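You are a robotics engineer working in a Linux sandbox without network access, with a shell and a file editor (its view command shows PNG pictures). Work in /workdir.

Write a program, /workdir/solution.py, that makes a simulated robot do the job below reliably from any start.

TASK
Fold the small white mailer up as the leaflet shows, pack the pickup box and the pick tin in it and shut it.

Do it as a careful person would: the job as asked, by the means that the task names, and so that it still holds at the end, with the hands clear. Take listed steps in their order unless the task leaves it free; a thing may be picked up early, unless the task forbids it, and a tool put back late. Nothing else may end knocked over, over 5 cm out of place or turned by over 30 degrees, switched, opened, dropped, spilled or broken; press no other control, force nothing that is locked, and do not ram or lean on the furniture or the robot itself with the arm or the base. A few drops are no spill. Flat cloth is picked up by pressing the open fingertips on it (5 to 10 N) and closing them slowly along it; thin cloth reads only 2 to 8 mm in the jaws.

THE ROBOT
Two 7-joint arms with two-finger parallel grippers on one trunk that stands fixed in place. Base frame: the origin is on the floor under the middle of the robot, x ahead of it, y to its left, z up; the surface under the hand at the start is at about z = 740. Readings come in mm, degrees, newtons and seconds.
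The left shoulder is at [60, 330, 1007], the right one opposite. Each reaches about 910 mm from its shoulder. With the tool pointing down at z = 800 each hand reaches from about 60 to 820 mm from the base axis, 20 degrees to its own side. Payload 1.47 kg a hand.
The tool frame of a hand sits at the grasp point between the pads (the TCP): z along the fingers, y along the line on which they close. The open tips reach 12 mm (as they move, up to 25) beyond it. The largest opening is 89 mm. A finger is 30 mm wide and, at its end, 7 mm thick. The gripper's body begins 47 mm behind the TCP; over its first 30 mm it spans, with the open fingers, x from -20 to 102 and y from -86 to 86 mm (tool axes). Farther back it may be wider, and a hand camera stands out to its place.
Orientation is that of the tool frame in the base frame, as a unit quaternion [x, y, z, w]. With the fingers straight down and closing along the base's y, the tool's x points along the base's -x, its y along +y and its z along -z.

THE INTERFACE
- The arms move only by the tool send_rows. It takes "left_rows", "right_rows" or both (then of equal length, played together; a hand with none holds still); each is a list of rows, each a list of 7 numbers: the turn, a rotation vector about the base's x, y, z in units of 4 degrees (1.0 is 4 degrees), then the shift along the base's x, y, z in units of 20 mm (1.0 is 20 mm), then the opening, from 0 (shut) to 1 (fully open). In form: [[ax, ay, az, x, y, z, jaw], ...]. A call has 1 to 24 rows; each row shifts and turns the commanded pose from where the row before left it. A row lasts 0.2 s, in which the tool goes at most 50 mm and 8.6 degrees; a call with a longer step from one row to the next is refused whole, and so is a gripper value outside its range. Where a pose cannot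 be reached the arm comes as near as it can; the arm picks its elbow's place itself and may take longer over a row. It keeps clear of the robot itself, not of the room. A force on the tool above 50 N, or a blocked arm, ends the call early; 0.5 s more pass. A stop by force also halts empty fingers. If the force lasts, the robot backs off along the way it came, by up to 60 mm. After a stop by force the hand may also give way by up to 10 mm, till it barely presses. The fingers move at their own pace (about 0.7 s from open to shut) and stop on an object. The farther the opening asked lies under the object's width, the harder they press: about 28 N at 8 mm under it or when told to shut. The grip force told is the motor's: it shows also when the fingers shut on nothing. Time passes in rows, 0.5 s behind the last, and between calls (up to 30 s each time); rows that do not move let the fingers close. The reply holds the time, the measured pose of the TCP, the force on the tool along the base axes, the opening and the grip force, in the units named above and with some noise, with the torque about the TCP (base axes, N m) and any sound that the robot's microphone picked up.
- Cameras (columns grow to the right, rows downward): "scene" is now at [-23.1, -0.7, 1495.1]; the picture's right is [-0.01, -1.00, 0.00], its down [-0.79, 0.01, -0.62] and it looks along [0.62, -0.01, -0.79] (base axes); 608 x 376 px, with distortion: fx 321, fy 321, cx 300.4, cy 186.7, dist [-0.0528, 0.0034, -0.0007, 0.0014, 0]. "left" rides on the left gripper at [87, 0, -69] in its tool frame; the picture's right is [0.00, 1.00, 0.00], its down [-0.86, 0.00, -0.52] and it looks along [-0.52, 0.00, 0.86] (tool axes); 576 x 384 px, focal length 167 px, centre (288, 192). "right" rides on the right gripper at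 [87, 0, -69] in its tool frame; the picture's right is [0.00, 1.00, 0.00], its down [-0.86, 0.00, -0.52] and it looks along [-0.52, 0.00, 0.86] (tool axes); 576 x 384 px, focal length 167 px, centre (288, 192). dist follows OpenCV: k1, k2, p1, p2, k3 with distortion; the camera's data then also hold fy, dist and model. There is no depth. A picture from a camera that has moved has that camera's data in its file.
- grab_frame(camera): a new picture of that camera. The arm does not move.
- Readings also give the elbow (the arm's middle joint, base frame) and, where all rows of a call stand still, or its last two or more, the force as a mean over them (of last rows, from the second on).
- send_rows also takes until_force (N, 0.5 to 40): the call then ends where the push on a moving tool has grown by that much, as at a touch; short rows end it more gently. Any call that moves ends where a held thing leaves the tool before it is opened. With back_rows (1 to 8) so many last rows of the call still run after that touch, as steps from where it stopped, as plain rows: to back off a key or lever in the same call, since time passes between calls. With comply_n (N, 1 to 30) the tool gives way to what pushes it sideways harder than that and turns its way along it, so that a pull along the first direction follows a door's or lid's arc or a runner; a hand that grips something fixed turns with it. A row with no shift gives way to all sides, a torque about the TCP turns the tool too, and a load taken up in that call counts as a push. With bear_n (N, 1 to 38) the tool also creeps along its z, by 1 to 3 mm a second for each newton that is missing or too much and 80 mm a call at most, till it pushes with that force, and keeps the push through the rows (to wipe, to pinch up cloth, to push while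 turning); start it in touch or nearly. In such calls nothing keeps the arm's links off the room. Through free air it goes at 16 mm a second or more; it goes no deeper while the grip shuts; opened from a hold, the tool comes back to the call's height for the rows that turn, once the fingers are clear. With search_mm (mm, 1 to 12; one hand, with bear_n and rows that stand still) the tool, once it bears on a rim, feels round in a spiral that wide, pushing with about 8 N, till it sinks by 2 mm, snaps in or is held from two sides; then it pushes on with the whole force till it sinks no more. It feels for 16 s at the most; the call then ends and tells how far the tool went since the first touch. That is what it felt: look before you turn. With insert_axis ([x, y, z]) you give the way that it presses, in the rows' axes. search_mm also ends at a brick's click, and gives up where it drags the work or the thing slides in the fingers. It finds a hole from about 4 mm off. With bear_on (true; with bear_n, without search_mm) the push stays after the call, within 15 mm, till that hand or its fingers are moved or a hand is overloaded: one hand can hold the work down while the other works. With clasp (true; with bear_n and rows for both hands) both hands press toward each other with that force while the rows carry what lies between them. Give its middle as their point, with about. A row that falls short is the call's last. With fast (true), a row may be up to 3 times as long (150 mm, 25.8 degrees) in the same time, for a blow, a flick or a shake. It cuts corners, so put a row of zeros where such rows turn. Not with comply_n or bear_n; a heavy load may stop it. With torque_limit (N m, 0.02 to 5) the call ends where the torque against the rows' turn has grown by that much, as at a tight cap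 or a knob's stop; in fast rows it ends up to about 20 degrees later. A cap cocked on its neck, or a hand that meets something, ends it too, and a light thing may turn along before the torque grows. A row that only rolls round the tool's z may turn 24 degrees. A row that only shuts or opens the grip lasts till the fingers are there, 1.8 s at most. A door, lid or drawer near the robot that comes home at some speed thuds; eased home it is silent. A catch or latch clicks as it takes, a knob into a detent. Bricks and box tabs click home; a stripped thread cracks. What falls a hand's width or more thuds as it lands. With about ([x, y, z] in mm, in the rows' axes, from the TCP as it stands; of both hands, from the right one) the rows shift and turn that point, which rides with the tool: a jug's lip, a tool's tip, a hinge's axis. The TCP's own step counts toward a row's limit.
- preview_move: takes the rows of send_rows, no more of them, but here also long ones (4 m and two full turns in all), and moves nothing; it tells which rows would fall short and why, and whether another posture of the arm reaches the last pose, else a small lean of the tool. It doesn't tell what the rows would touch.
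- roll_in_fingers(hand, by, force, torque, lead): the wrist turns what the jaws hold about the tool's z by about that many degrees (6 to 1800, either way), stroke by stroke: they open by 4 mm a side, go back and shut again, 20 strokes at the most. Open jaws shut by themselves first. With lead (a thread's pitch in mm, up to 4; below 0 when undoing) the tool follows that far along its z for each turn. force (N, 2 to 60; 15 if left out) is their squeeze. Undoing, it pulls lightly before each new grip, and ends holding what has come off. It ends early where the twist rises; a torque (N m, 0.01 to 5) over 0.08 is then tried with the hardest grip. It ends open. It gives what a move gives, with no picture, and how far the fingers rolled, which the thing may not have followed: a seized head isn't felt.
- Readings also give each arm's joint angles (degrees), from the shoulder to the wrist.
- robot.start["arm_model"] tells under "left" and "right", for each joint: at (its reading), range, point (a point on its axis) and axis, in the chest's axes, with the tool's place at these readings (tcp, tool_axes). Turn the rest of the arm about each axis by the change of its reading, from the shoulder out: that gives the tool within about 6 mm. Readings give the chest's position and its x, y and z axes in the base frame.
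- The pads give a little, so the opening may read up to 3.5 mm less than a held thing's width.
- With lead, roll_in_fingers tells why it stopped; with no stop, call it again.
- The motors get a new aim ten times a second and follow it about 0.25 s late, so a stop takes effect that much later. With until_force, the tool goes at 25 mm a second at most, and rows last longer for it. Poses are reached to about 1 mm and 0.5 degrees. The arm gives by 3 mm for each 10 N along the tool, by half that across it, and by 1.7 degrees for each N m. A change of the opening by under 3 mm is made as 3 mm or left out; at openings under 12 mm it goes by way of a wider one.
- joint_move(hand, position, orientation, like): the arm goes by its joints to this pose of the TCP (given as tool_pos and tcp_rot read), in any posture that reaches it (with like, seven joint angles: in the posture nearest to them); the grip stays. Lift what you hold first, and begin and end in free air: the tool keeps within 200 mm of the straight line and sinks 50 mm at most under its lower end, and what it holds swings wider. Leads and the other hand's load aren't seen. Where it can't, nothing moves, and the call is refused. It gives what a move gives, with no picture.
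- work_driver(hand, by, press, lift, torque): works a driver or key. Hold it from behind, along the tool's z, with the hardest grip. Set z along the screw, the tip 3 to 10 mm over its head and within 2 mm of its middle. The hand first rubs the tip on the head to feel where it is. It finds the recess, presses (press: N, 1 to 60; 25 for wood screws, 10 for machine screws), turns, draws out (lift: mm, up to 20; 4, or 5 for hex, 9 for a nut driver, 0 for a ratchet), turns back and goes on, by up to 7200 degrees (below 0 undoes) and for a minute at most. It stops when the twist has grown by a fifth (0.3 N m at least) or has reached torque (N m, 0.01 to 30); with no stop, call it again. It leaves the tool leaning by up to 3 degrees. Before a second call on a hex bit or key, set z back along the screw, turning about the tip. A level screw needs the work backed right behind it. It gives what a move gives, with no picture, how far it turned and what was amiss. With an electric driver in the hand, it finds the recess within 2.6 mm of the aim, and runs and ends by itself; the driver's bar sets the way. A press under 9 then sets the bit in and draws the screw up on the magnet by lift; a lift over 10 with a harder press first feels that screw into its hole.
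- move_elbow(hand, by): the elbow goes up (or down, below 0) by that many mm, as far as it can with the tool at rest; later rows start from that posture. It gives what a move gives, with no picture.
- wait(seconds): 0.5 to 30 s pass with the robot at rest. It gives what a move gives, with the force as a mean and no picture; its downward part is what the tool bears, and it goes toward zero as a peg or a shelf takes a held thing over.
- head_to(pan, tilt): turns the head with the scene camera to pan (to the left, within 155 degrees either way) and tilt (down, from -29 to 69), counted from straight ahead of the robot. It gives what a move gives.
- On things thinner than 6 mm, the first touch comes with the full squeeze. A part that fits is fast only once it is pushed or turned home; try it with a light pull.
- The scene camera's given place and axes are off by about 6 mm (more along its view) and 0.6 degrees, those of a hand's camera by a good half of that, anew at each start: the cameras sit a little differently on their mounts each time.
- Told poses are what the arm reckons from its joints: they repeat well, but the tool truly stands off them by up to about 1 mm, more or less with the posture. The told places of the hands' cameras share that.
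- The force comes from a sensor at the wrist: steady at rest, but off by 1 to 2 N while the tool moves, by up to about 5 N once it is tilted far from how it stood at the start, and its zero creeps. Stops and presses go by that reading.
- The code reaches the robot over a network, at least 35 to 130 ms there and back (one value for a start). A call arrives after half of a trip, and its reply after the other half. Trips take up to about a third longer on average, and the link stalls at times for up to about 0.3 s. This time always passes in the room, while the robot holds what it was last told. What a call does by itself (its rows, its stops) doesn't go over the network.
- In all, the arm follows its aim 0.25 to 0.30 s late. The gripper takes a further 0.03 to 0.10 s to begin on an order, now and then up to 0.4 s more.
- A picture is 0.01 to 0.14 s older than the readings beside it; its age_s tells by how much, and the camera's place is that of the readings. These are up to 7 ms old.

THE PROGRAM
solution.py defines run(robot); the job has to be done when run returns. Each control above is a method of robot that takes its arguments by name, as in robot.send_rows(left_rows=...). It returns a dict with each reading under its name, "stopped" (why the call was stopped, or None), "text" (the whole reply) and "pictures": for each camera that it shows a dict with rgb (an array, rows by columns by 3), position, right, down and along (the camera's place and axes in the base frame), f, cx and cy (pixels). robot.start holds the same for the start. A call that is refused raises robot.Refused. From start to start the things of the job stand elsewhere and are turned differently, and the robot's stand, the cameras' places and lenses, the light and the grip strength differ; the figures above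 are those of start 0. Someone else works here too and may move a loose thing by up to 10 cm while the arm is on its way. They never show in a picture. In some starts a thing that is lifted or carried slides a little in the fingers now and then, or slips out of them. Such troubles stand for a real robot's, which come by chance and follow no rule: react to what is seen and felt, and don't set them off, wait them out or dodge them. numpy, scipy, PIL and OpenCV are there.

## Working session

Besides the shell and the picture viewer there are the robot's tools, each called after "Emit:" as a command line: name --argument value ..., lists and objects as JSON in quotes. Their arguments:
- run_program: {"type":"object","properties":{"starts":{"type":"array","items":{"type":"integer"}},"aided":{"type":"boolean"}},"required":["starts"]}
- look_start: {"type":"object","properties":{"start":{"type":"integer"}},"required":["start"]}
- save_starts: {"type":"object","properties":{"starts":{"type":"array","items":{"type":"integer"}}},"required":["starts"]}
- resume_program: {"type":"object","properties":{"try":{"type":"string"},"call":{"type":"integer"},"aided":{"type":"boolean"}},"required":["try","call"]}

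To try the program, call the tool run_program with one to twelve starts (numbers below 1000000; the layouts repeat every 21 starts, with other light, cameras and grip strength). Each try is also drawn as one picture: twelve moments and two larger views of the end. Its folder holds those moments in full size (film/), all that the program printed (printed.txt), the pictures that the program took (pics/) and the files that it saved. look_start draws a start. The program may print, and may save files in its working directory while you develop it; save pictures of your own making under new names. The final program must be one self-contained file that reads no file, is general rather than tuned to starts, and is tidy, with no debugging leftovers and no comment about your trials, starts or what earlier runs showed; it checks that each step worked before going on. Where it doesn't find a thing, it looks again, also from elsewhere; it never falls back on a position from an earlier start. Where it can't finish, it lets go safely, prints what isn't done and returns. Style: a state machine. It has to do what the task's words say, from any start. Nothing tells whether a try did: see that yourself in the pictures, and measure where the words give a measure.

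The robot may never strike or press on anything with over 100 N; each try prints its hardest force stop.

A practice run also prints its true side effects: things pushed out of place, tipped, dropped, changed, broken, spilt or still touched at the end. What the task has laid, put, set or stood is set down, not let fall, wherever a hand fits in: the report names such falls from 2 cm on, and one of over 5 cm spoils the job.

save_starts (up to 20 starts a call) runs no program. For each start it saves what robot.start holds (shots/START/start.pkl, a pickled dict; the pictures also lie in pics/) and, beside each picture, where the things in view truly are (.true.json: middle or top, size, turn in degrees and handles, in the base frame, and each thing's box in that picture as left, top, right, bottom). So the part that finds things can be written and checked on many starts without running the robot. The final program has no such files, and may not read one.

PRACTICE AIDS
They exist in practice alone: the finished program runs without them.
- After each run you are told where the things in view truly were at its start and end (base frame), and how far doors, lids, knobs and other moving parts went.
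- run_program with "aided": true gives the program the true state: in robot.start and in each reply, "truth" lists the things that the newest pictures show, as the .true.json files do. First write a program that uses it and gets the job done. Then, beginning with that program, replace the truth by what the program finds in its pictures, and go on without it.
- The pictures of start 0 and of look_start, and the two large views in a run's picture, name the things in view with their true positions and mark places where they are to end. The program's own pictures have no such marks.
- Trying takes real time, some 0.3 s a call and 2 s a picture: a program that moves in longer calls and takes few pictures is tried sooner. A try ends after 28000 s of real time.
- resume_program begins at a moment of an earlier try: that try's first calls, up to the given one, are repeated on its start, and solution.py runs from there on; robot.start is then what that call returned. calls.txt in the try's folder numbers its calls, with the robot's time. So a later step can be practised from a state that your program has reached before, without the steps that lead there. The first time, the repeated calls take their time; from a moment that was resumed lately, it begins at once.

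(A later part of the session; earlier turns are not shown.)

```bash
cd /workdir; sed -n 421,900p src/p5_job.py; cat build.py
```

```text
        arms.go(RIGHT, pad(12, 40, 40), pad(12, 9, 15))
        zero = arms.force(RIGHT)
        arms.go(RIGHT, pad(9, 3, 6), pad(9, -1, 1.5))
        arms.push(RIGHT, -3 * Z, zero, np.array([Z]))
        arms.shift(RIGHT, -9 * X - arms.give(RIGHT, 4 * X), step=4)
        arms.push(RIGHT, vec(-5, 0, -3), zero, np.array([X, Z]))
        require((arms.force(RIGHT) - zero)[0] > 3.4, "the finger did not find the card's edge")
        start = arms.aim(RIGHT).tip
        arms.go(RIGHT, *(Way(start + 180 * vec(cosd(a) - 1, 0, sind(a)), step=4 if a <= 5 else 10)
                         for a in (2.5, 5, 11, 17, 24, 30, 36)), Way(rows=2))
        load = arms.force(RIGHT)
        arms.go(RIGHT, pad(15, 106, 20), Way(rows=2))
        require(np.linalg.norm(load - arms.force(RIGHT)) > 0.8, "the card's edge slipped off the finger")

    def lift_lid(self):
        """Gets the jaws round the far edge and swings the lid up, which bends the back wall half way."""
        arms = self.arms
        if "back" in self.folds:
            return State.BACK_WALL
        if not self.hold_for_back_wall():
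            return self.state
        self.prise_flap()

        def radial(angle, radius):
            return vec(54 + radius * cosd(angle), 0, radius * sind(angle))

        arms.go(RIGHT, behind((295, 0, 60), X, 25, 70, step=40), behind((285, 0, 6), X, 25, 70, step=20),
                *(behind(radial(angle, 212), X, lean, 70, depth, 18)
                  for angle, depth, lean in ((4, 11, 25), (12, 20, 28), (24, 26, 33), (36, 29, 36))))
        self.pinch(RIGHT, "flap")
        self.folds.update(back=45, lid=10)
        self.loose.add("back")
        arms.go(RIGHT, *(Way(radial(angle, radius), upright(Y, X, lean), step=25) for angle, radius, lean in (
            (55, 181, 30), (70, 181, 18), (85, 181, 6), (100, 181, -4), (108, 181, -7), (95, 179, -3), (80, 178, 10),
            (62, 177, 28))))
        arms.go(RIGHT, Way(jaw=53), Way(radial(58, 235)))
        return State.BACK_WALL

    def back_wall(self):
        arms = self.arms
        if arms.force(LEFT)[2] < 8 and not self.hold_for_back_wall():
            return self.state
        arms.go(RIGHT, Way((260, 0, 150), upright(Y, X, 42), 0), Way((230, 0, 60)), behind((150, 0, 38), X, 42, step=40))
        self.crease(RIGHT, 1, 0, (60, 80, 100), (163, 170, 176))
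        self.folds.update({"back": 73, "lid": -18} | {("back ear", side): -16 for side in HANDS})
        arms.move({LEFT: [Way((-30, 0, 30)), Way((-135, 0, 70), upright(Y))],
                   RIGHT: [Way(), Way((200, 0, 110)), Way((220, 0, 270), upright(Y))]})
        return State.LIFT_FRONT

    def look_along_the_middle(self):
        self.park(LEFT, self.mailer.yaw + 90)
        self.arms.move({LEFT: [Way((-150, 28, 150), upright(Y), 0)], RIGHT: [Way((190, -20, 270), upright(Y), 0)]})
        return self.locate(*HANDS)

    def lift_front(self):
        """Tips the mailer back by its flap, so that the left hand can pinch the front wall and bend it up."""
        arms = self.arms
        if "front" in self.folds:
            return State.FRONT_WALL
        if self.make_room(self.look_along_the_middle()):
            return self.state

        def on_flap_end(tipped, clear=0):
            point = vec(89, 0, 165) + clear * vec(sind(34), 0, cosd(34))
            return Way(54 * X + turn(Y, tipped) @ point, upright(Y, X, 34 + tipped), step=15)

        def on_wall(tipped, angle, radius=38):
            crease = vec(54 - 108 * cosd(tipped), -28, 2.5 + 108 * sind(tipped))
            return Way(crease + radius * vec(-cosd(angle), 0, sind(angle)), upright(Y, -X, 90 - angle), step=15)

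        arms.move({RIGHT: [on_flap_end(0, 70).but(jaw=60, step=40), on_flap_end(0)],
                   LEFT: [on_wall(23, 23, 100).but(jaw=50, step=40)]})
        self.pinch(RIGHT, "flap")
        arms.go(RIGHT, *map(on_flap_end, (9, 18, 27)))
        arms.go(LEFT, on_wall(23, 23))
        self.pinch(LEFT, "front wall")
        arms.go(RIGHT, Way(jaw=50, rows=3), on_flap_end(27, 60), Way((240, 0, 200)), Way((220, 0, 270), upright(Y)))
        self.folds["front"] = 58
        self.loose.add("front")
        arms.go(LEFT, on_wall(15, 35), on_wall(7, 48), *(on_wall(0, angle) for angle in (60, 80, 100, 120, 100, 80, 62)))
        arms.go(LEFT, Way(jaw=40, rows=3), on_wall(0, 62, 120))
        return State.FRONT_WALL

    def front_wall(self):
        arms = self.arms
        if self.make_room(self.look_along_the_middle()):
            return self.state
        arms.go(RIGHT, Way((15, 28, 270)), Way((15, 28, 100)))
        arms.hold_down(RIGHT, (20, 28, CARD), upright(Y), 23, (-6, 0))
        self.confirm(LEFT)
        arms.go(LEFT, Way((-150, -50, 50), upright(Y, -X, 42), 0), on_end_wall(-1, -50, 30, 42, step=25))
        self.crease(LEFT, -1, -50, (45, 60, 80, 100), (163,))
        self.folds.update({"front": 80} | {("front ear", side): -28 for side in HANDS})
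        arms.move({LEFT: [Way(), Way((-110, -50, 100), upright(Y), 40)],
                   RIGHT: [Way((10, 28, 60)), Way((10, 28, 270))]})
        return State.SQUARE_UP

    def grip_front_wall(self, hand, lean):
        """Pinches the front wall from above, which also sets it upright; gives the waypoint of the grip."""
        grip = Way(vec(-54, hand * 42, 22), upright(hand * Y, hand * Y, lean))
        self.arms.go(hand, Way(grip.tip - 8 * X - 85 * grip.rot[:, 2], grip.rot, 50), Way(grip.tip - 8 * X, step=20),
                     grip.but(jaw=0, rows=3))
        require(1.5 < self.arms.width(hand) < 6, "the front wall is not in the jaws")
        self.folds["front"] = 90
        return grip

    def leave_front_wall(self, hand):
        tip, rot, *_ = self.arms.aim(hand)
        self.arms.go(hand, Way(jaw=30), Way(rows=2), Way(tip - 70 * rot[:, 2], step=25))

    def square_up(self):
        """Draws the mailer by its front wall to where it stands square before the robot."""
        arms, goal = self.arms, self.layout.square
        arms.move({LEFT: [Way((-110, 45, 150), upright(Y), 40)], RIGHT: [Way((150, -120, 270), upright(Y), 0)]})
        self.locate(*HANDS)
        grip = self.grip_front_wall(LEFT, 0)
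        arms.go(LEFT, *(self.carried(grip, self.mailer.toward(goal, share)) for share in np.linspace(0, 1, 12)[1:]))
        self.mailer = arms.frame = goal
        self.leave_front_wall(LEFT)
        return State.RIGHT_EARS

    # ---- the ears and the side walls

    def look_from_both_sides(self):
        """Locates the mailer with both hands free, after moving aside whatever is in the way."""
        for _ in range(3):
            for hand in HANDS:
                self.park(hand)
            self.arms.move({hand: [self.lookout(hand)] for hand in HANDS})
            if not self.make_room(self.locate(*HANDS)):
                break

    def nudge_ears(self, side):
        """Pushes both ears in as far as they will stay, since an ear that stands out jams the side wall."""
        self.arms.go(side, Way((0, side * 150, 25), upright(side * Y), 36), Way((0, side * 84, 25), step=15),
                     Way((0, side * 150, 40)))

    def ears(self, side, following):
        arms = self.arms
        self.look_from_both_sides()
        self.steady(-side)
        self.confirm(side)
        for end in (1, -1):
            arms.go(side, Way((end * 60, side * 190, 100), on_ear(side, end, 0).rot, 0),
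                    Way((end * 108, side * 185, 45)), Way((end * 108, side * 124, 30)),
                    *(on_ear(side, end, angle) for angle in (0, 30, 60, 90, 120, 145, 163)))
            arms.go(side, *(on_ear(side, end, angle, 20) for angle in (145, 120, 90, 65)),
                    Way((end * 25, side * 150, 45)), Way((0, side * 170, 100)))
        self.nudge_ears(side)
        arms.move({side: [self.lookout(side)], -side: [Way((0, -side * 45, 60)), Way((0, -side * 90, 130))]})
        self.folds.update({"front": 81, "back": 73, ("front ear", side): 80, ("back ear", side): 80})
        views = self.locate(side)
        require(all(self.bare(views, {(ear, side): -10}) for ear in ("front ear", "back ear")), "an ear still stands out")
        return following

    def raise_side_wall(self, side, grip):
        """Stands the side wall up and takes its top between the open jaws; the other hand holds the front wall."""
        arms = self.arms

        def at(w, z, lean=0, step=15):
            return at_side_wall(side, w, z, lean, step)

        def arc(angle, lean, radius=85):
            return at(88.2 + radius * cosd(angle), 1.5 + radius * sind(angle), lean)

        self.locate(side)
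        if ("outer", side) not in self.folds:
            self.nudge_ears(side)
        arms.go(side, Way((0, side * 240, 130), upright(X), 0))
        # The mailer is tipped, so that the fingers get under the wall's edge.
        pivot, tipped = vec(0, -side * 88, 0), turn(side * X, 9)
        arms.move({side: [at(235, 110, 10, 40), at(230, 24, 34, 30), at(190, 22, 34)],
                   -side: [Way(pivot + tipped @ (grip.tip - pivot), tipped @ grip.rot)]})
        arms.move({side: [Way(), arc(15, 34), arc(30, 34), arc(45, 34), arc(60, 34), arc(75, 30), arc(90, 20, 88),
                          arc(100, 10, 92), at(62, 93)], -side: [grip.but(tip=grip.tip - 2 * Z, rows=3)]})
        arms.go(side, Way((0, side * 69, 93), upright(-X), 0))
        self.folds["outer", side] = 90
        self.loose.add(("outer", side))
        require(self.bare([self.view(NAME[side])], {("outer", side): 0}), "the side wall has not come up")
        arms.go(side, *(astride(side, 69, 93, 69 + jaw) for jaw in (12, 25, 38, 50)), astride(side, 52, 82, 102, step=10))

    def roll_inner_wall(self, side):
        """Rolls the inner wall over the ears, lets its tabs drop into their slots and presses them home."""
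        arms, heard = self.arms, self.arms.clicks

        def follow(*stations, rows=1):
            arms.go(side, *(astride(side, *station).but(rows=rows) for station in stations))

        if ("inner", side) in self.folds:  # The wall may have sprung half open again.
            arms.go(side, astride(side, 60, 140, 135, 30, 40), astride(side, 60, 88, 135, 30, 15))
            follow((20, 88, 94, 30))
        else:
            follow((45, 72, 98, 5))
        self.folds.update({("top", side): 60, ("inner", side): 60})
        follow((43, 64, 94, 15), (50, 58, 90, 17), (52, 44, 90, 15), (50, 30, 90, 10), (51, 18, 90, 3), (54, 11, 90))
        # The pads rise as they close, or their friction would jam the tabs on the floor.
        follow((62, 13, 90), (70, 15, 90), (74, 17, 90), (78, 17, 90), (82, 17, 88), (82, 17, 88), rows=2)
        require(7 < arms.width(side) < 13, "the side wall is not doubled between the jaws")
        follow((82, 14, 88), (76, 14, 90), (82, 14, 88), (82, 11, 88), (76, 11, 90), rows=3)
        arms.go(side, astride(side, 60, 14, 100).but(rows=2), astride(side, 60, 90, 100, step=25))
        arms.go(side, Way((0, side * 80, 95), jaw=0))
        arms.hold_down(side, (0, side * 80, RIM), upright(-X), 20)
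        arms.go(side, Way((0, side * 80, 66), step=6), Way((0, side * 90, 110)))
        require(arms.clicks > heard, "the tabs did not click home")
        self.folds.update({"front": 90, "back": 90} | {(name, side): 90 for name in (
            "outer", "top", "inner", "front ear", "back ear")})
        self.loose -= {("outer", side)}

    def brace_end_walls(self):
        """The right hand drags its two ears together to their stop and eases off: both end walls then stand upright."""
        arms = self.arms

        def pads(u, z, jaw, step=40):
            return jaws_at((u, -88, z), upright(-Y), jaw, step)

        arms.go(RIGHT, self.lookout(RIGHT).but(jaw=88))
        self.locate(RIGHT)
        for _ in range(3):
            arms.go(RIGHT, pads(3, 80, 88), pads(3, 68, 88), pads(3, 49, 88, 5))
            arms.go(RIGHT, pads(2, 48, 80), pads(1, 46.5, 72), pads(0, 45, 64), pads(-1, 44, 56), Way(rows=2))
            if arms.tip(RIGHT)[2] < 49:
                arms.go(RIGHT, pads(-1, 45.5, 62).but(rows=2))
                return
            arms.go(RIGHT, pads(0, 80, 56))
        raise Setback("the end walls do not stand upright")

    def left_wall(self):
        self.look_from_both_sides()
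        if ("inner", LEFT) not in self.folds:
            self.raise_side_wall(LEFT, self.grip_front_wall(RIGHT, 20))
            self.leave_front_wall(RIGHT)
        self.brace_end_walls()
        self.roll_inner_wall(LEFT)
        self.arms.go(RIGHT, Way((0, -88, 75)), Way((0, -140, 130), jaw=0))
        return State.RIGHT_WALL

    def right_wall(self):
        self.look_from_both_sides()
        grip = self.grip_front_wall(LEFT, 20)
        if ("inner", RIGHT) not in self.folds:
            self.raise_side_wall(RIGHT, grip)
        self.roll_inner_wall(RIGHT)
        self.leave_front_wall(LEFT)
        self.folds["lid"], self.loose = -17, {"lid"}
        return State.PACK_BOX

    # ---- packing

    def pack(self, item, v):
        """Sets an item down in the mailer, lengthwise from front to back; gives the hand that did."""
        arms = self.arms
        hand = self.pick(item)
        arms.go(hand, Way((0, 0, 100), step=25), holding=True)
        arms.frame = self.mailer
        arms.go(hand, Way((0, hand * 170, 100), upright(heading(hand * -160))), Way((2, v, 100), upright(-X)),
                Way(rows=2), holding=True)
        self.locate(hand)
        arms.go(hand, Way((2, v, 78), upright(-X)), holding=True)
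        self.set_down(hand, item, (2, v, CARD))
        return hand

    def packed(self, hand, item):
        """Draws the hand out and looks whether the item lies in the mailer."""
        self.arms.go(hand, Way(vec(*self.arms.aim(hand).tip[:2], 110), step=25), Way((0, 0, 130), jaw=OPEN), Way(rows=2))
        view = self.locate(hand)[0]
        floor = view.covering(self.mailer.to_base(rectangle(-52, 52, -79, 79) + 20 * Z))
        require(view.shows_on_card(item.mark, floor), f"the {item.name} is not in the mailer")
        del self.items[item]
        self.arms.go(hand, Way((0, hand * 150, 150), jaw=0))

    def pack_box(self):
        hand = self.pack(BOX, 15)
        self.arms.go(hand, Way((2, -22, 47), jaw=0, rows=3), Way((2, -22, 9), step=15), Way((2, 15, 9), step=8),
                     Way((2, 7, 12)))
        self.packed(hand, BOX)
        return State.PACK_TIN

    def pack_tin(self):
        self.packed(self.pack(TIN, -16), TIN)
        return State.WINGS

    # ---- the lid

    def fold_wing(self, side):
        """Sweeps a wing round with the front pad and squeezes it against the lid."""
        def at(w, depth, opening, step=15):
            return beside_lid(side, 92, w, depth, opening, step=step)

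        arc = [at(77.2 + 38 * cosd(a) + 1.5 * sind(a), 38 * sind(a) - 1.5 * cosd(a) - lag, 56)
               for a, lag in ((0, 8), (25, 7), (50, 7), (75, 7), (95, 3), (115, 0))]
        self.arms.go(side, at(150, -14, 20, 40), at(114, -14, 20), *arc, at(48, 33, 54), at(44, 24, 36))
        self.arms.go(side, at(44, 17, 22).but(rows=2), at(44, 6.5, 8).but(jaw=0, rows=3))
        require(5.5 < self.arms.width(side) < 12, "the wing is not folded in the jaws")

    def leave_wing(self, side):
        """Lets the wing spring back slowly, and draws it on to a right angle."""
        self.arms.go(side, *(beside_lid(side, 92, *station) for station in (
            (46, 28, 38), (46, 45, 58), (47, 56, 70), (48, 38, 70, 40), (62, 40, 70, 40, 5), (62, 40, 70, 40),
            (54, 60, 70, 40), (150, 60, 70, 10, 30))))
        self.folds["wing", side] = 92

    def wings(self):
        arms = self.arms
        for hand in HANDS:
            self.park(hand, -90)
        arms.move({hand: [Way((0, hand * 135, 130), upright(-hand * Y), 0)] for hand in HANDS})
        self.locate(*HANDS)
        tilt = 90 - self.folds["lid"]
        arms.move({LEFT: [beside_lid(LEFT, tilt, 170, 20, 40, step=40)],
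                   RIGHT: [beside_lid(RIGHT, 92, 190, -14, 20, step=40)]})

        def pinch(angle):
            return beside_lid(LEFT, angle, 62, 1.5, 3, step=40).but(jaw=0)

        arms.go(LEFT, beside_lid(LEFT, tilt, 62, 20, 40, step=30), pinch(tilt).but(rows=3))
        require(1.5 < arms.width(LEFT) < 5.5, "the lid is not in the jaws")

        # The lid is stood upright, and the mailer is drawn to where the left hand can reach over it.
        goal = Place(min(self.mailer.x, max(self.edge + 62, 480)), float(np.clip(self.mailer.y, 10, 40)))
        arms.move({LEFT: [pinch((tilt + 92) / 2), pinch(92), self.carried(pinch(92), goal).but(step=15)],
                   RIGHT: [Way(), Way(), self.carried(arms.aim(RIGHT), goal)]})
        self.mailer = arms.frame = goal
        self.folds["lid"] = -2
        self.fold_wing(RIGHT)
        arms.go(LEFT, beside_lid(LEFT, 92, 62, 20, 40), beside_lid(LEFT, 92, 150, 20, 40, step=40))
        self.fold_wing(LEFT)
        self.leave_wing(LEFT)
        return State.SHUT_LID

    def shut_lid(self):
        arms = self.arms

        def rear_pad(fold, clear, slope, step=15):
            point = on_flap(92, fold, 37, clear)
            return spanning(point, point - 40 * backward(slope), step)

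        def front_pad(fold, clear, slope):
            point = on_flap(92, fold, 33, clear)
            return spanning(point + 50 * backward(slope), point, 15)

        def on_top(tilt, slope, step=6):
            point = on_lid(tilt, 78, 0, -1.5)
            return spanning(point, point - 36 * backward(slope), step)

        # While the right hand keeps the lid up, the left creases the flap and takes it over.
        first = rear_pad(0, 20, 0, 40)
        arms.go(LEFT, Way(first.tip + (-40, 170, 0)), first.but(tip=first.tip + 120 * Y), first,
                *(rear_pad(*station) for station in ((0, 3, 0), (15, 0, 0), (30, 0, 0), (50, 0, 0), (70, 0, 0),
                                                     (85, 0, -8), (104, 0, -15))))
        arms.go(LEFT, rear_pad(75, 0, 0), rear_pad(50, 5, 5), rear_pad(40, 14, 8))
        arms.go(LEFT, front_pad(45, 12, 8), front_pad(60, 4, 8), front_pad(80, 0, 8), front_pad(95, 0, 8),
                over_crease(92, 108))
        self.leave_wing(RIGHT)

        # The right hand backs the mailer up as the left brings the lid down and the flap in behind the front wall.
        stop = against(vec(55.5, 0, 38), X, tool(vec(-0.55, 1.1, -1), X))
        arms.go(RIGHT, stop.but(tip=stop.tip + (30, -150, 60)), Way(stop.tip + 20 * X), Way(stop.tip + 2 * X, step=10))
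        arms.go(LEFT, *(over_crease(*station) for station in ((80, 110), (65, 110), (50, 113), (40, 115), (32, 116),
                                                              (26, 116), (21, 115))))
        arms.go(LEFT, on_top(16, -27), on_top(10, -13), on_top(4, 4), on_top(0, 12), on_top(-4, 12).but(rows=3))
        arms.go(LEFT, on_top(10, 12), on_top(40, 12, 20), Way((0, 150, 170), upright(-Y)))
        arms.go(RIGHT, Way(stop.tip + (20, -40, 20)), Way(stop.tip + (10, -170, 100)))
        self.folds.update(lid=90, flap=90)
        for hand in HANDS:
            self.park(hand)
        arms.move({hand: [self.lookout(hand)] for hand in HANDS})
        require(self.bare(self.locate(*HANDS), {"lid": 50, "flap": 30}), "the lid sprang open")
        for hand in HANDS:
            self.park(hand)
        return State.DONE


def run(robot):
    Job(robot).run()
"""build.py [final] [from=RUN:STATE[:call]] [stop=STATE] [sb=N] [hook=file]"""
import sys,glob,re
o=dict(a.split('=') if '=' in a else (a,1) for a in sys.argv[1:])
src=''.join(open(f).read() for f in sorted(glob.glob('/workdir/src/p*.py')))
if 'final' not in o:
    res=None
    if 'from' in o:
      res=[]
      for spec in o['from'].split(','):
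        r,st,*c=spec.split(':')
        for d in glob.glob(f'/workdir/runs/{r}*'):
          for f in sorted(glob.glob(d+f'/st_{int(c[0]):03d}_{st}.b64' if c else d+f'/st_*_{st}.b64'))[:1]:
            res.append(open(f).read()); print('resume: try',d.split('/')[-1],'call',int(re.search(r'/st_(\d+)',f)[1]))
    src+=open('/workdir/overlay.py').read()+f"\nHOOK=None\nRESUME={res!r}\nSTOP_AT={o.get('stop')!r}\nTRUTH={'truth' in o}\nMAX_SETBACKS={int(o.get('sb',0))}\n"
    if 'hook' in o: src+=open(o['hook']).read()
open(o.get('out','/workdir/solution.py'),'w').write(src)
compile(src,'solution.py','exec')
```

```bash
cd /workdir; cat overlay.py; cat lg.py; cat an.py; cat held.py; ls runs | tail -15
```

```text
# ================================================================ DEVELOPMENT OVERLAY
import base64, pickle, sys, traceback, zlib
np.set_printoptions(precision=1, suppress=True, linewidth=250)
SHORT = {'front wall': 'F', 'back wall': 'B', 'lid': 'L', 'tuck flap': 'T'}
for _s in ('left', 'right'):
    for _n, _k in (('front ear', 'fe'), ('back ear', 'be'), ('lid wing', 'w'), ('outer wall', 'o'), ('wall top', 't'), ('inner wall', 'i')):
        SHORT[f'{_s} {_n}'] = _s[0] + _k


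def f3(v):
    return ','.join('%.1f' % x for x in v)


class Proxy:
    def __init__(self, robot, start, n):
        self.r, self.start, self.n, self.Refused = robot, start, n, robot.Refused
        self.T, self.A, self.job, self.fresh, self.t = {}, {}, None, set(), 0
        self.note(start)

    def log(self, *a):
        with open('log.txt', 'a') as f:
            print(*a, file=f)

    def note(self, r):
        out = []
        self.t = r.get('time_s', self.t)
        if r.get('truth'):
            self.fresh = set()
        for t in r.get('truth') or []:
            name = t['name'].replace('small white mailer ', '')
            self.fresh.add(name)
            if 'now' in t:
                k = SHORT.get(name, name)
                if abs(self.A.get(k, 0) - t['now']) > 0.7:
                    out.append('%s=%.0f' % (k, t['now']))
                    self.A[k] = t['now']
            elif name in ('small white mailer', 'pickup box', 'pick tin'):
                v = vec(*t['centre'], wrap(t['yaw'] + 90 * (name[0] == 's')), t.get('tilt', 0))
                if name not in self.T or np.abs(v - self.T[name]).max() > 0.5:
                    out.append('%s@%s' % ({'s': 'M'}.get(name[0], name[-3:]), ','.join('%.0f' % x for x in v)))
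                self.T[name] = v
        return ' '.join(out)

    def true_place(self, name='small white mailer'):
        v = self.T.get(name)
        return None if v is None else Place(v[0], v[1], v[3])

    def __getattr__(self, name):
        def call(**kw):
            where = [f'{f.name}:{f.lineno}' for f in traceback.extract_stack()[:-1] if f.name in Job.__dict__ and f.name not in ('run', 'step', 'view')]
            try:
                r = getattr(self.r, name)(**kw)
            except self.Refused as e:
                self.log('REFUSED', name, where, e)
                self.n += 1
                raise
            self.n += 1
            tr = self.note(r)
            o = [self.n, '%.1f' % self.t, '>'.join(where[-2:]), kw.get('camera') or {'send_rows': ''}.get(name, name)]
            if name != 'grab_frame' and self.job:
                fr = self.job.arms.frame
                for h in ('left', 'right'):
                    if f'{h}_rows' in kw or kw.get('hand') == h or np.linalg.norm(r[h + '_contact_force']) > 4:
                        R = Rotation.from_quat(r[h + '_tcp_rot']).as_matrix()
                        o.append('|%s %s F%s w%.1f' % (h[0].upper() if f'{h}_rows' in kw else h[0], f3(fr.to_local(r[h + '_tool_pos'] + TIP * R[:, 2])),
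                                                       f3(np.array(r[h + '_contact_force']) @ fr.axes), r[h + '_width']))
                extra = [l for l in r['text'].split('\n') if not l.startswith(('time_s', 'left_', 'right_', 'chest', 'stops so far', 'head pan', 'left joints', 'right joints'))]
                if extra:
                    tr += ' >> ' + ' | '.join(extra).replace('; the commanded pose is now the measured one', '')[:170]
            self.log(*o, '#', tr)
            with open('rec.pkl', 'ab') as f:
                pickle.dump((self.n, name, kw, {k: v for k, v in r.items() if k != 'pictures'}), f)
            if name == 'grab_frame' and self.job:
                with open('frames.pkl', 'ab') as f:
                    j = self.job
                    pickle.dump(dict(n=self.n, camera=kw['camera'], pic=r['pictures'][kw['camera']], mounts=dict(j.mounts), edge=j.edge,
                                     mailer=j.mailer and tuple(j.mailer), folds=dict(j.folds), loose=set(j.loose), T=dict(self.T), A=dict(self.A),
                                     fresh=set(self.fresh), where=where), f)
            return r
        return call


def plain(v):
    if isinstance(v, Place): return ('@P', tuple(map(float, v)))
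    if isinstance(v, Item): return ('@I', v.name)
    if isinstance(v, State): return ('@S', v.name)
    if isinstance(v, (Layout, Chart)): return ('@O', type(v).__name__, plain({k: x for k, x in v.__dict__.items() if k not in ('x', 'y', 'points', 'free')}))
    if isinstance(v, Counter): return ('@C', [(plain(k), x) for k, x in v.items()])
    if isinstance(v, dict): return ('@D', [(plain(k), plain(x)) for k, x in v.items()])
    if isinstance(v, np.ndarray): return ('@A', v.tolist(), str(v.dtype))
    if isinstance(v, (list, tuple, set)): return ('@' + type(v).__name__, [plain(x) for x in v])
    if isinstance(v, np.generic): return v.item()
    return v


def rich(v):
    if not isinstance(v, tuple): return v
    k = v[0]
    if k == '@P': return Place(*v[1])
    if k == '@I': return BOX if v[1] == BOX.name else TIN
    if k == '@S': return State[v[1]]
    if k == '@C': return Counter({rich(a): b for a, b in v[1]})
    if k == '@D': return {rich(a): rich(b) for a, b in v[1]}
    if k == '@A': return np.array(v[1], v[2])
    if k == '@O':
        o = object.__new__(globals()[v[1]])
        o.__dict__.update(rich(v[2]))
        if v[1] == 'Layout':
            o.chart = Chart((o.edge + 15, o.edge + 520), (-680, 680), 4)
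            o.free = cv2.distanceTransform(1 - o.taken, cv2.DIST_L2, 5) * o.chart.cell
        return o
    return {'@list': list, '@tuple': tuple, '@set': set}[k](rich(x) for x in v[1])


class DevJob(Job):
    def step(self):
        P = self.robot
        d = dict(n=P.n, A=P.A, T=P.T, start={k: v for k, v in P.start.items() if k not in ('pictures', 'truth')},
                 job={k: v for k, v in self.__dict__.items() if k not in ('robot', 'arms')},
                 arms={k: v for k, v in self.arms.__dict__.items() if k not in ('robot', 'chains', 'reply')},
                 reply={k: v for k, v in self.arms.reply.items() if k not in ('pictures', 'truth')})
        with open('st_%03d_%s.b64' % (P.n, self.state.name), 'w') as f:
            f.write(base64.b64encode(zlib.compress(pickle.dumps(plain(d)))).decode())
        P.log('=====', self.state.name, 'after call', P.n, ' '.join('%s=%.0f' % kv for kv in P.A.items() if abs(kv[1]) > 1))
        if self.state.name == STOP_AT or sum(self.setbacks.values()) > MAX_SETBACKS:
            print('stop before', self.state.name, 'call', P.n, 't', P.t, ' '.join('%s=%.0f' % kv for kv in P.A.items() if abs(kv[1]) > 1))
            raise SystemExit
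        try:
            if HOOK: HOOK(self)
            return super().step()
        except (Setback, P.Refused) as e:
            P.log('!!!!! SETBACK', e)
            print('call', P.n, end=' ')
            raise

    def locate(self, *a, **k):
        old = self.mailer
        P = self.robot
        try:
            r = super().locate(*a, **k)
        except Setback:
            if not TRUTH: raise
            P.log('   locate FAILED')
            r = [self.view(NAME[h]) for h in a]
        t = P.true_place()
        if t:
            e = lambda p: f3([*t.to_local(vec(p.x, p.y, TABLE))[:2], wrap(p.yaw - t.yaw)])
            P.log('   locate: err', e(self.mailer), 'before', e(old), '' if 'small white mailer' in P.fresh else '(stale)')
            if TRUTH and (t.distance(self.mailer) > 3 or abs(wrap(t.yaw - self.mailer.yaw)) > 1.5):
                self.mailer = self.arms.frame = t
                P.log('   locate REPLACED')
        return r


_fit = fit


def fit(views, faces, tint, place, *a, **k):
    r = _fit(views, faces, tint, place, *a, **k)
    with open('log.txt', 'a') as f:
        print('   fit', [v.camera for v in views], len(faces), f3(r[0]), 'share %.2f' % r[1], file=f)
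    return r


def run(robot):
    if RESUME:
        ds = [rich(pickle.loads(zlib.decompress(base64.b64decode(r)))) for r in RESUME]
        d = min(ds, key=lambda d: sum(np.abs(np.subtract(d['reply'][k], robot.start[k])).sum() for k in ('left_tool_pos', 'right_tool_pos')))
        P = Proxy(robot, d['start'], d['n'])
        P.A, P.T = d['A'], d['T']
        job = DevJob(P)
        job.__dict__.update(d['job'])
        job.arms.__dict__.update(d['arms'])
        job.arms.reply = d['reply']
    else:
        P = Proxy(robot, robot.start, 0)
        job = DevJob(P)
    P.job = job
    try:
        job.run()
    except SystemExit:
        pass
    print('end t', P.t, 'calls', P.n, ' '.join('%s=%.0f' % kv for kv in P.A.items()))
"""lg.py RUN [from_call [to_call]] [-v] : condensed log"""
import sys,glob,re
a=[x for x in sys.argv[1:] if x!='-v']; verbose='-v' in sys.argv
for d in sorted(glob.glob(f'/workdir/runs/{a[0]}'+('' if 'start' in a[0] else '*'))):
    print('#####',d.split('/')[-1]); lo=a[1] if len(a)>1 else '0'; hi=a[2] if len(a)>2 else '9999'; n=0; on=False
    for l in open(d+'/log.txt'):
        l=l.rstrip(); m=re.match(r'(\d+) [\d.]+ ',l)
        if m: n=int(m[1])
        if not on and (n>=int(lo) if lo.isdigit() else l.startswith('===== '+lo)): on=True
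        elif on and (n>int(hi) if hi.isdigit() else l.startswith('===== '+hi)): print(l[:200]); break
        if not on: continue
        l=re.sub(r'^(\d+) [\d.]+ ',r'\1 ',l); l=re.sub(r'locate:\d+>','',l); l=re.sub(r'(-?\d+\.\d)(?=[, ])',lambda m:'%.0f'%float(m[1]) if 'err' not in l and 'w'+m[1] not in l else m[1],l)
        l=l.replace(',741,',',').replace(' w0.0','').replace('(the readings are from after the stop)','').replace('the force on the tool changed by as much as was asked; the commanded pose now lies on the row\'s li','touch')
        if not verbose:
            if m and l.endswith('#') : continue
            if l.startswith('   fit'):
                if ' 34 ' in l: print('   fit',l[-4:],end='')
                continue
            l=re.sub(r'\|[lr] \S+ (F\S+)( w\S+)?',r'|h\1',l)
        print(l[:200])
"""an.py RUN a b keys: log lines with exact angles"""
exec(open('/workdir/fr.py').read())
import re
S={'F':'front wall','B':'back wall','L':'lid','T':'tuck flap'}
for s in ('left','right'):
    for n,k in (('front ear','fe'),('back ear','be'),('lid wing','w'),('outer wall','o'),('wall top','t'),('inner wall','i')): S[s[0]+k]=f'{s} {n}'
R=recs(sys.argv[1]); d=sorted(glob.glob(f'/workdir/runs/{sys.argv[1]}'+('' if 'start' in sys.argv[1] else '*')))[0]
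for l in open(d+'/log.txt'):
    m=re.match(r'(\d+) [\d.]+ \S* (.*?)#',l)
    if not m or not int(sys.argv[2])<=int(m[1])<=int(sys.argv[3]): continue
    r=R[int(m[1])][2]; T={t['name'].replace('small white mailer ',''):t.get('now') for t in r.get('truth') or []}
    print(m[1],m[2].strip(),'#',' '.join(f'{k}={T.get(S[k])}' for k in sys.argv[4:]),'g%.0f/%.0f'%(r.get('left_grip_force',0),r.get('right_grip_force',0)),'CLICK'*('click' in r['text']))
"""held.py RUN: where held items sit in the hand, and where they end in the mailer"""
exec(open('/workdir/fr.py').read())
import re
for d in sorted(glob.glob(f'/workdir/runs/{sys.argv[1]}*')):
    name=d.split('/')[-1]; R=recs(name); out=[]; M=None; last=None; fin={}
    for n in sorted(R):
        r=R[n][2]; T={t['name']:t for t in r.get('truth') or []}
        if 'small white mailer' in T: t=T['small white mailer']; M=Place(t['centre'][0],t['centre'][1],t['yaw']+90)
        for it,w in (('pickup box',42),('pick tin',50)):
            if it not in T: continue
            c=np.array(T[it]['centre'])
            if M and np.abs(M.to_local(c)[:2]).max()<80: fin[it]=(n,*M.to_local(c).round(1).tolist(),round(wrap(T[it]['yaw']-M.yaw,180)) if w==42 else '',T[it].get('tilt',0))
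            for h in ('left','right'):
                if h+'_width' in r and abs(r[h+'_width']-w)<4 and r[h+'_grip_force']>10 and np.linalg.norm(c-r[h+'_tool_pos'])<60:
                    Rm=Rotation.from_quat(r[h+'_tcp_rot']).as_matrix(); o=(c-r[h+'_tool_pos'])@Rm
                    yaw=wrap(T[it]['yaw']-math.degrees(math.atan2(Rm[1,0],Rm[0,0])),180) if w==42 else 0
                    v=np.r_[o,yaw,T[it].get('tilt',0)]
                    if last is None or last[0]!=it or n>last[1]+4 or np.abs(v-last[2]).max()>1.5:
                        out.append(f"{n}{it[-3:]}({','.join('%.0f'%x for x in v)})"); last=[it,n,v]
                    last[1]=n
    print(name,' '.join(out),'\n     end',fin)
065_start15
065_start3
065_start4
066_start1
066_start10
066_start11
066_start15
066_start2
066_start3
066_start4
066_start5
066_start6
066_start7
066_start8
066_start9
```

```bash
cd /workdir; python3 lg.py 066_start9 165 252 | cut -c1-260
```

```text
##### 066_start9
166 left_wall:1433>raise_side_wall:1375  |L 1,204,13 F0,-0,1 |R -54,-46,30 F1,0,2 w2.9 # M@501,-3,755,-1,9 ro=9
167 left_wall:1433>raise_side_wall:1377  |L 1,79,93 F0,3,1 |R -51,-44,22 F1,-1,5 w2.9 # M@503,-3,742,-2,0 li=12 lt=25 lo=90 lfe=90 lbe=92 ro=1
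168 left_wall:1433>raise_side_wall:1379  |L 2,70,93 F1,1,1 |hF0,-1,5 # M@502,-3,742,-1,0 li=10 lt=28
170 left_wall:1433>raise_side_wall:1383  |L 2,79,80 F0,1,2 w49.6 |hF1,0,5 # M@502,-3,742,-2,0 li=12 lt=47 lbe=95
171 left_wall:1434>leave_front_wall:1312  |R -53,-67,86 F1,0,0 w29.9 # M@502,-6,-2,0 li=11 lt=48 ro=0
172 left_wall:1435>brace_end_walls:1419  |R 0,-151,150 F0,0,-0 w87.6 # M@502,-7,-2,0 lt=50
   locate: err 1.3,-0.1,0.2 before -2.4,6.7,0.6
174 left_wall:1435>brace_end_walls:1422  |R 5,-87,42 F-4,-2,11 w89.9 # M@502,-9,-1,0 li=10 lt=51 lbe=90 B=80
175 left_wall:1435>brace_end_walls:1423  |R 7,-87,50 F0,-1,4 w54.8 # li=9 rbe=79 B=90 >> stopped in row 6 (right hand): the held thing left the tool
176 left_wall:1435>brace_end_walls:1423  |L -3,84,80 F1,1,2 w49.3 |R 5,-86,48 F5,-0,12 w56.3 # lt=51 B=93
178 left_wall:1436>roll_inner_wall:1396  |L -0,71,68 F-0,1,2 w53.6 |hF2,-1,11 # li=13 lt=65 L=-28
179 left_wall:1436>roll_inner_wall:1398  |L -0,72,11 F-0,-1,1 w34.5 |hF3,-0,11 # li=80 lo=89 lt=74 lbe=89 rbe=79 B=91 F=88
180 left_wall:1436>roll_inner_wall:1400  |L -0,84,17 F-0,-2,-3 w9.9 |hF3,-1,10 # M@501,-8,745,-2,2 li=111 lo=90 lt=69 rbe=80 ro=2
181 left_wall:1436>roll_inner_wall:1402  |L -0,83,12 F1,0,1 w13.9 |hF2,1,10 # M@501,-8,742,-2,0 li=108 lt=67 rbe=80 rfe=77 ro=1 rw=-1
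182 left_wall:1436>roll_inner_wall:1403  |L 0,80,89 F0,0,0 w39.7 |hF2,0,9 # M@501,-7,743,-2,1 li=63 rfe=76 lt=38 lbe=88 lfe=85 lo=52 B=92
184 left_wall:1436>roll_inner_wall:1405  |L 0,80,71 F0,-0,0 |hF1,1,10 # M@501,-7,742,-2,0 li=71 lt=42
185 left_wall:1436>roll_inner_wall:1405  |L 0,80,62 F6,-1,17 |hF-0,1,9 # M@501,-7,-2,0 li=78 rbe=78 rfe=75 lt=43 lo=50
187 left_wall:1436>roll_inner_wall:1405  |L 0,80,62 F2,-2,18 |hF0,1,9 # lt=42
189 left_wall:1436>roll_inner_wall:1405  |L 0,80,62 F1,-1,20 |hF-0,1,9 # li=79
190 left_wall:1436>roll_inner_wall:1406  |L 0,90,109 F1,0,-0 |hF1,0,8 # M@501,-7,742,-2,0 li=63 lt=38 B=92
!!!!! SETBACK the tabs did not click home
191 let_go:1008  |L 1,91,199 F0,0,0 w69.9 |hF0,0,8 # rbe=78 rfe=74 F=89 L=-27
192 let_go:1008  |R -2,-87,133 F0,-0,0 w76.0 # M@501,-7,-2,0 rbe=76 rfe=73 L=-20 B=75 F=78
195 let_go:1008>park:990  |R -2,-270,248 F1,0,-0 w76.0 # lfe=79 lbe=77
===== LEFT_WALL after call 196 L=-20 B=75 F=78 lbe=77 rbe=76 rfe=73 lfe=79 li=63 lt=38 lo=50
   locate: err 1.3,0.1,-0.3 before 2.3,-0.1,0.2
   locate: err 1.4,-0.2,-0.3 before 1.3,0.1,-0.3
206 left_wall:1435>brace_end_walls:1422  |R 7,-88,42 F1,-0,8 w88.4 # M@501,-7,742,-2,0 rbe=77 rfe=74 B=83 F=91 L=-22
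207 left_wall:1435>brace_end_walls:1423  |R 6,-87,50 F4,-0,12 w57.7 # M@500,-7,-2,0 rbe=79 ro=0 B=93 L=-28 F=83
208 left_wall:1435>brace_end_walls:1427  |R 0,-88,77 F0,-0,0 w55.7 # rbe=78 rfe=73 B=75 F=78 L=-20 >> stopped in row 1 (right hand): the held thing left the tool
210 left_wall:1435>brace_end_walls:1422  |R 6,-87,44 F2,-0,8 w84.1 # rbe=80 rfe=75 B=85 F=91 L=-24
211 left_wall:1435>brace_end_walls:1423  |R 6,-86,51 F5,-1,13 w57.7 # rbe=81 B=93 L=-28 F=83
212 left_wall:1435>brace_end_walls:1427  |R -0,-88,77 F-0,0,0 w55.7 # M@499,-7,-3,0 rbe=78 B=75 F=79 L=-20 >> stopped in row 1 (right hand): the held thing left the tool
214 left_wall:1435>brace_end_walls:1422  |R 7,-87,42 F2,-0,10 w88.7 # rfe=76 B=83 F=92 L=-24
215 left_wall:1435>brace_end_walls:1423  |R 6,-87,51 F4,-0,13 w58.0 # rbe=78 B=93 L=-29 F=81
216 left_wall:1435>brace_end_walls:1427  |R -0,-88,76 F0,0,0 w56.0 # M@497,-7,-3,0 rbe=78 rfe=74 B=75 L=-20 F=78 >> stopped in row 1 (right hand): the held thing left the tool
!!!!! SETBACK the end walls do not stand upright
218 let_go:1008  |R -2,-88,167 F0,-0,0 w67.9 # lo=47
===== LEFT_WALL after call 223 L=-20 B=75 F=78 lbe=77 rbe=78 rfe=74 lfe=79 li=63 lt=38 lo=47
   locate: err 0.6,0.5,-0.2 before 5.4,0.1,0.7
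   locate: err 0.9,0.4,0.1 before 0.6,0.5,-0.2
233 left_wall:1435>brace_end_walls:1422  |R 7,-87,43 F1,-2,9 w87.3 # rbe=80 rfe=76 B=84 F=92 L=-24
234 left_wall:1435>brace_end_walls:1423  |R 6,-87,50 F5,-2,12 w58.0 # rbe=81 B=93 L=-27 F=82
235 left_wall:1435>brace_end_walls:1427  |R 0,-88,77 F0,-0,0 w55.7 # rbe=78 B=75 F=78 L=-20 >> stopped in row 1 (right hand): the held thing left the tool
237 left_wall:1435>brace_end_walls:1422  |R 7,-87,42 F1,-0,9 w88.7 # B=83 F=92 L=-23
238 left_wall:1435>brace_end_walls:1423  |R 6,-87,50 F4,-1,12 w57.7 # rbe=79 B=93 L=-28 F=84
239 left_wall:1435>brace_end_walls:1427  |R 0,-88,77 F0,0,0 w55.1 # M@496,-7,-3,0 rbe=78 rfe=74 B=75 F=79 L=-20 >> stopped in row 1 (right hand): the held thing left the tool
241 left_wall:1435>brace_end_walls:1422  |R 7,-88,42 F2,-1,9 w89.6 # rfe=75 B=82 F=92 L=-22
242 left_wall:1435>brace_end_walls:1423  |R 7,-87,50 F4,-0,12 w57.7 # rbe=80 B=93 L=-28 F=84
243 left_wall:1435>brace_end_walls:1427  |R -0,-88,76 F0,-0,-0 w55.7 # M@496,-7,-4,0 rbe=78 rfe=74 B=75 F=79 L=-20 >> stopped in row 1 (right hand): the held thing left the tool
!!!!! SETBACK the end walls do not stand upright
245 let_go:1008  |R -0,-89,167 F0,-0,0 w67.6 # lo=46
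===== LEFT_WALL after call 250 L=-20 B=75 F=79 lbe=77 rbe=78 rfe=74 lfe=79 li=63 lt=38 lo=46
```

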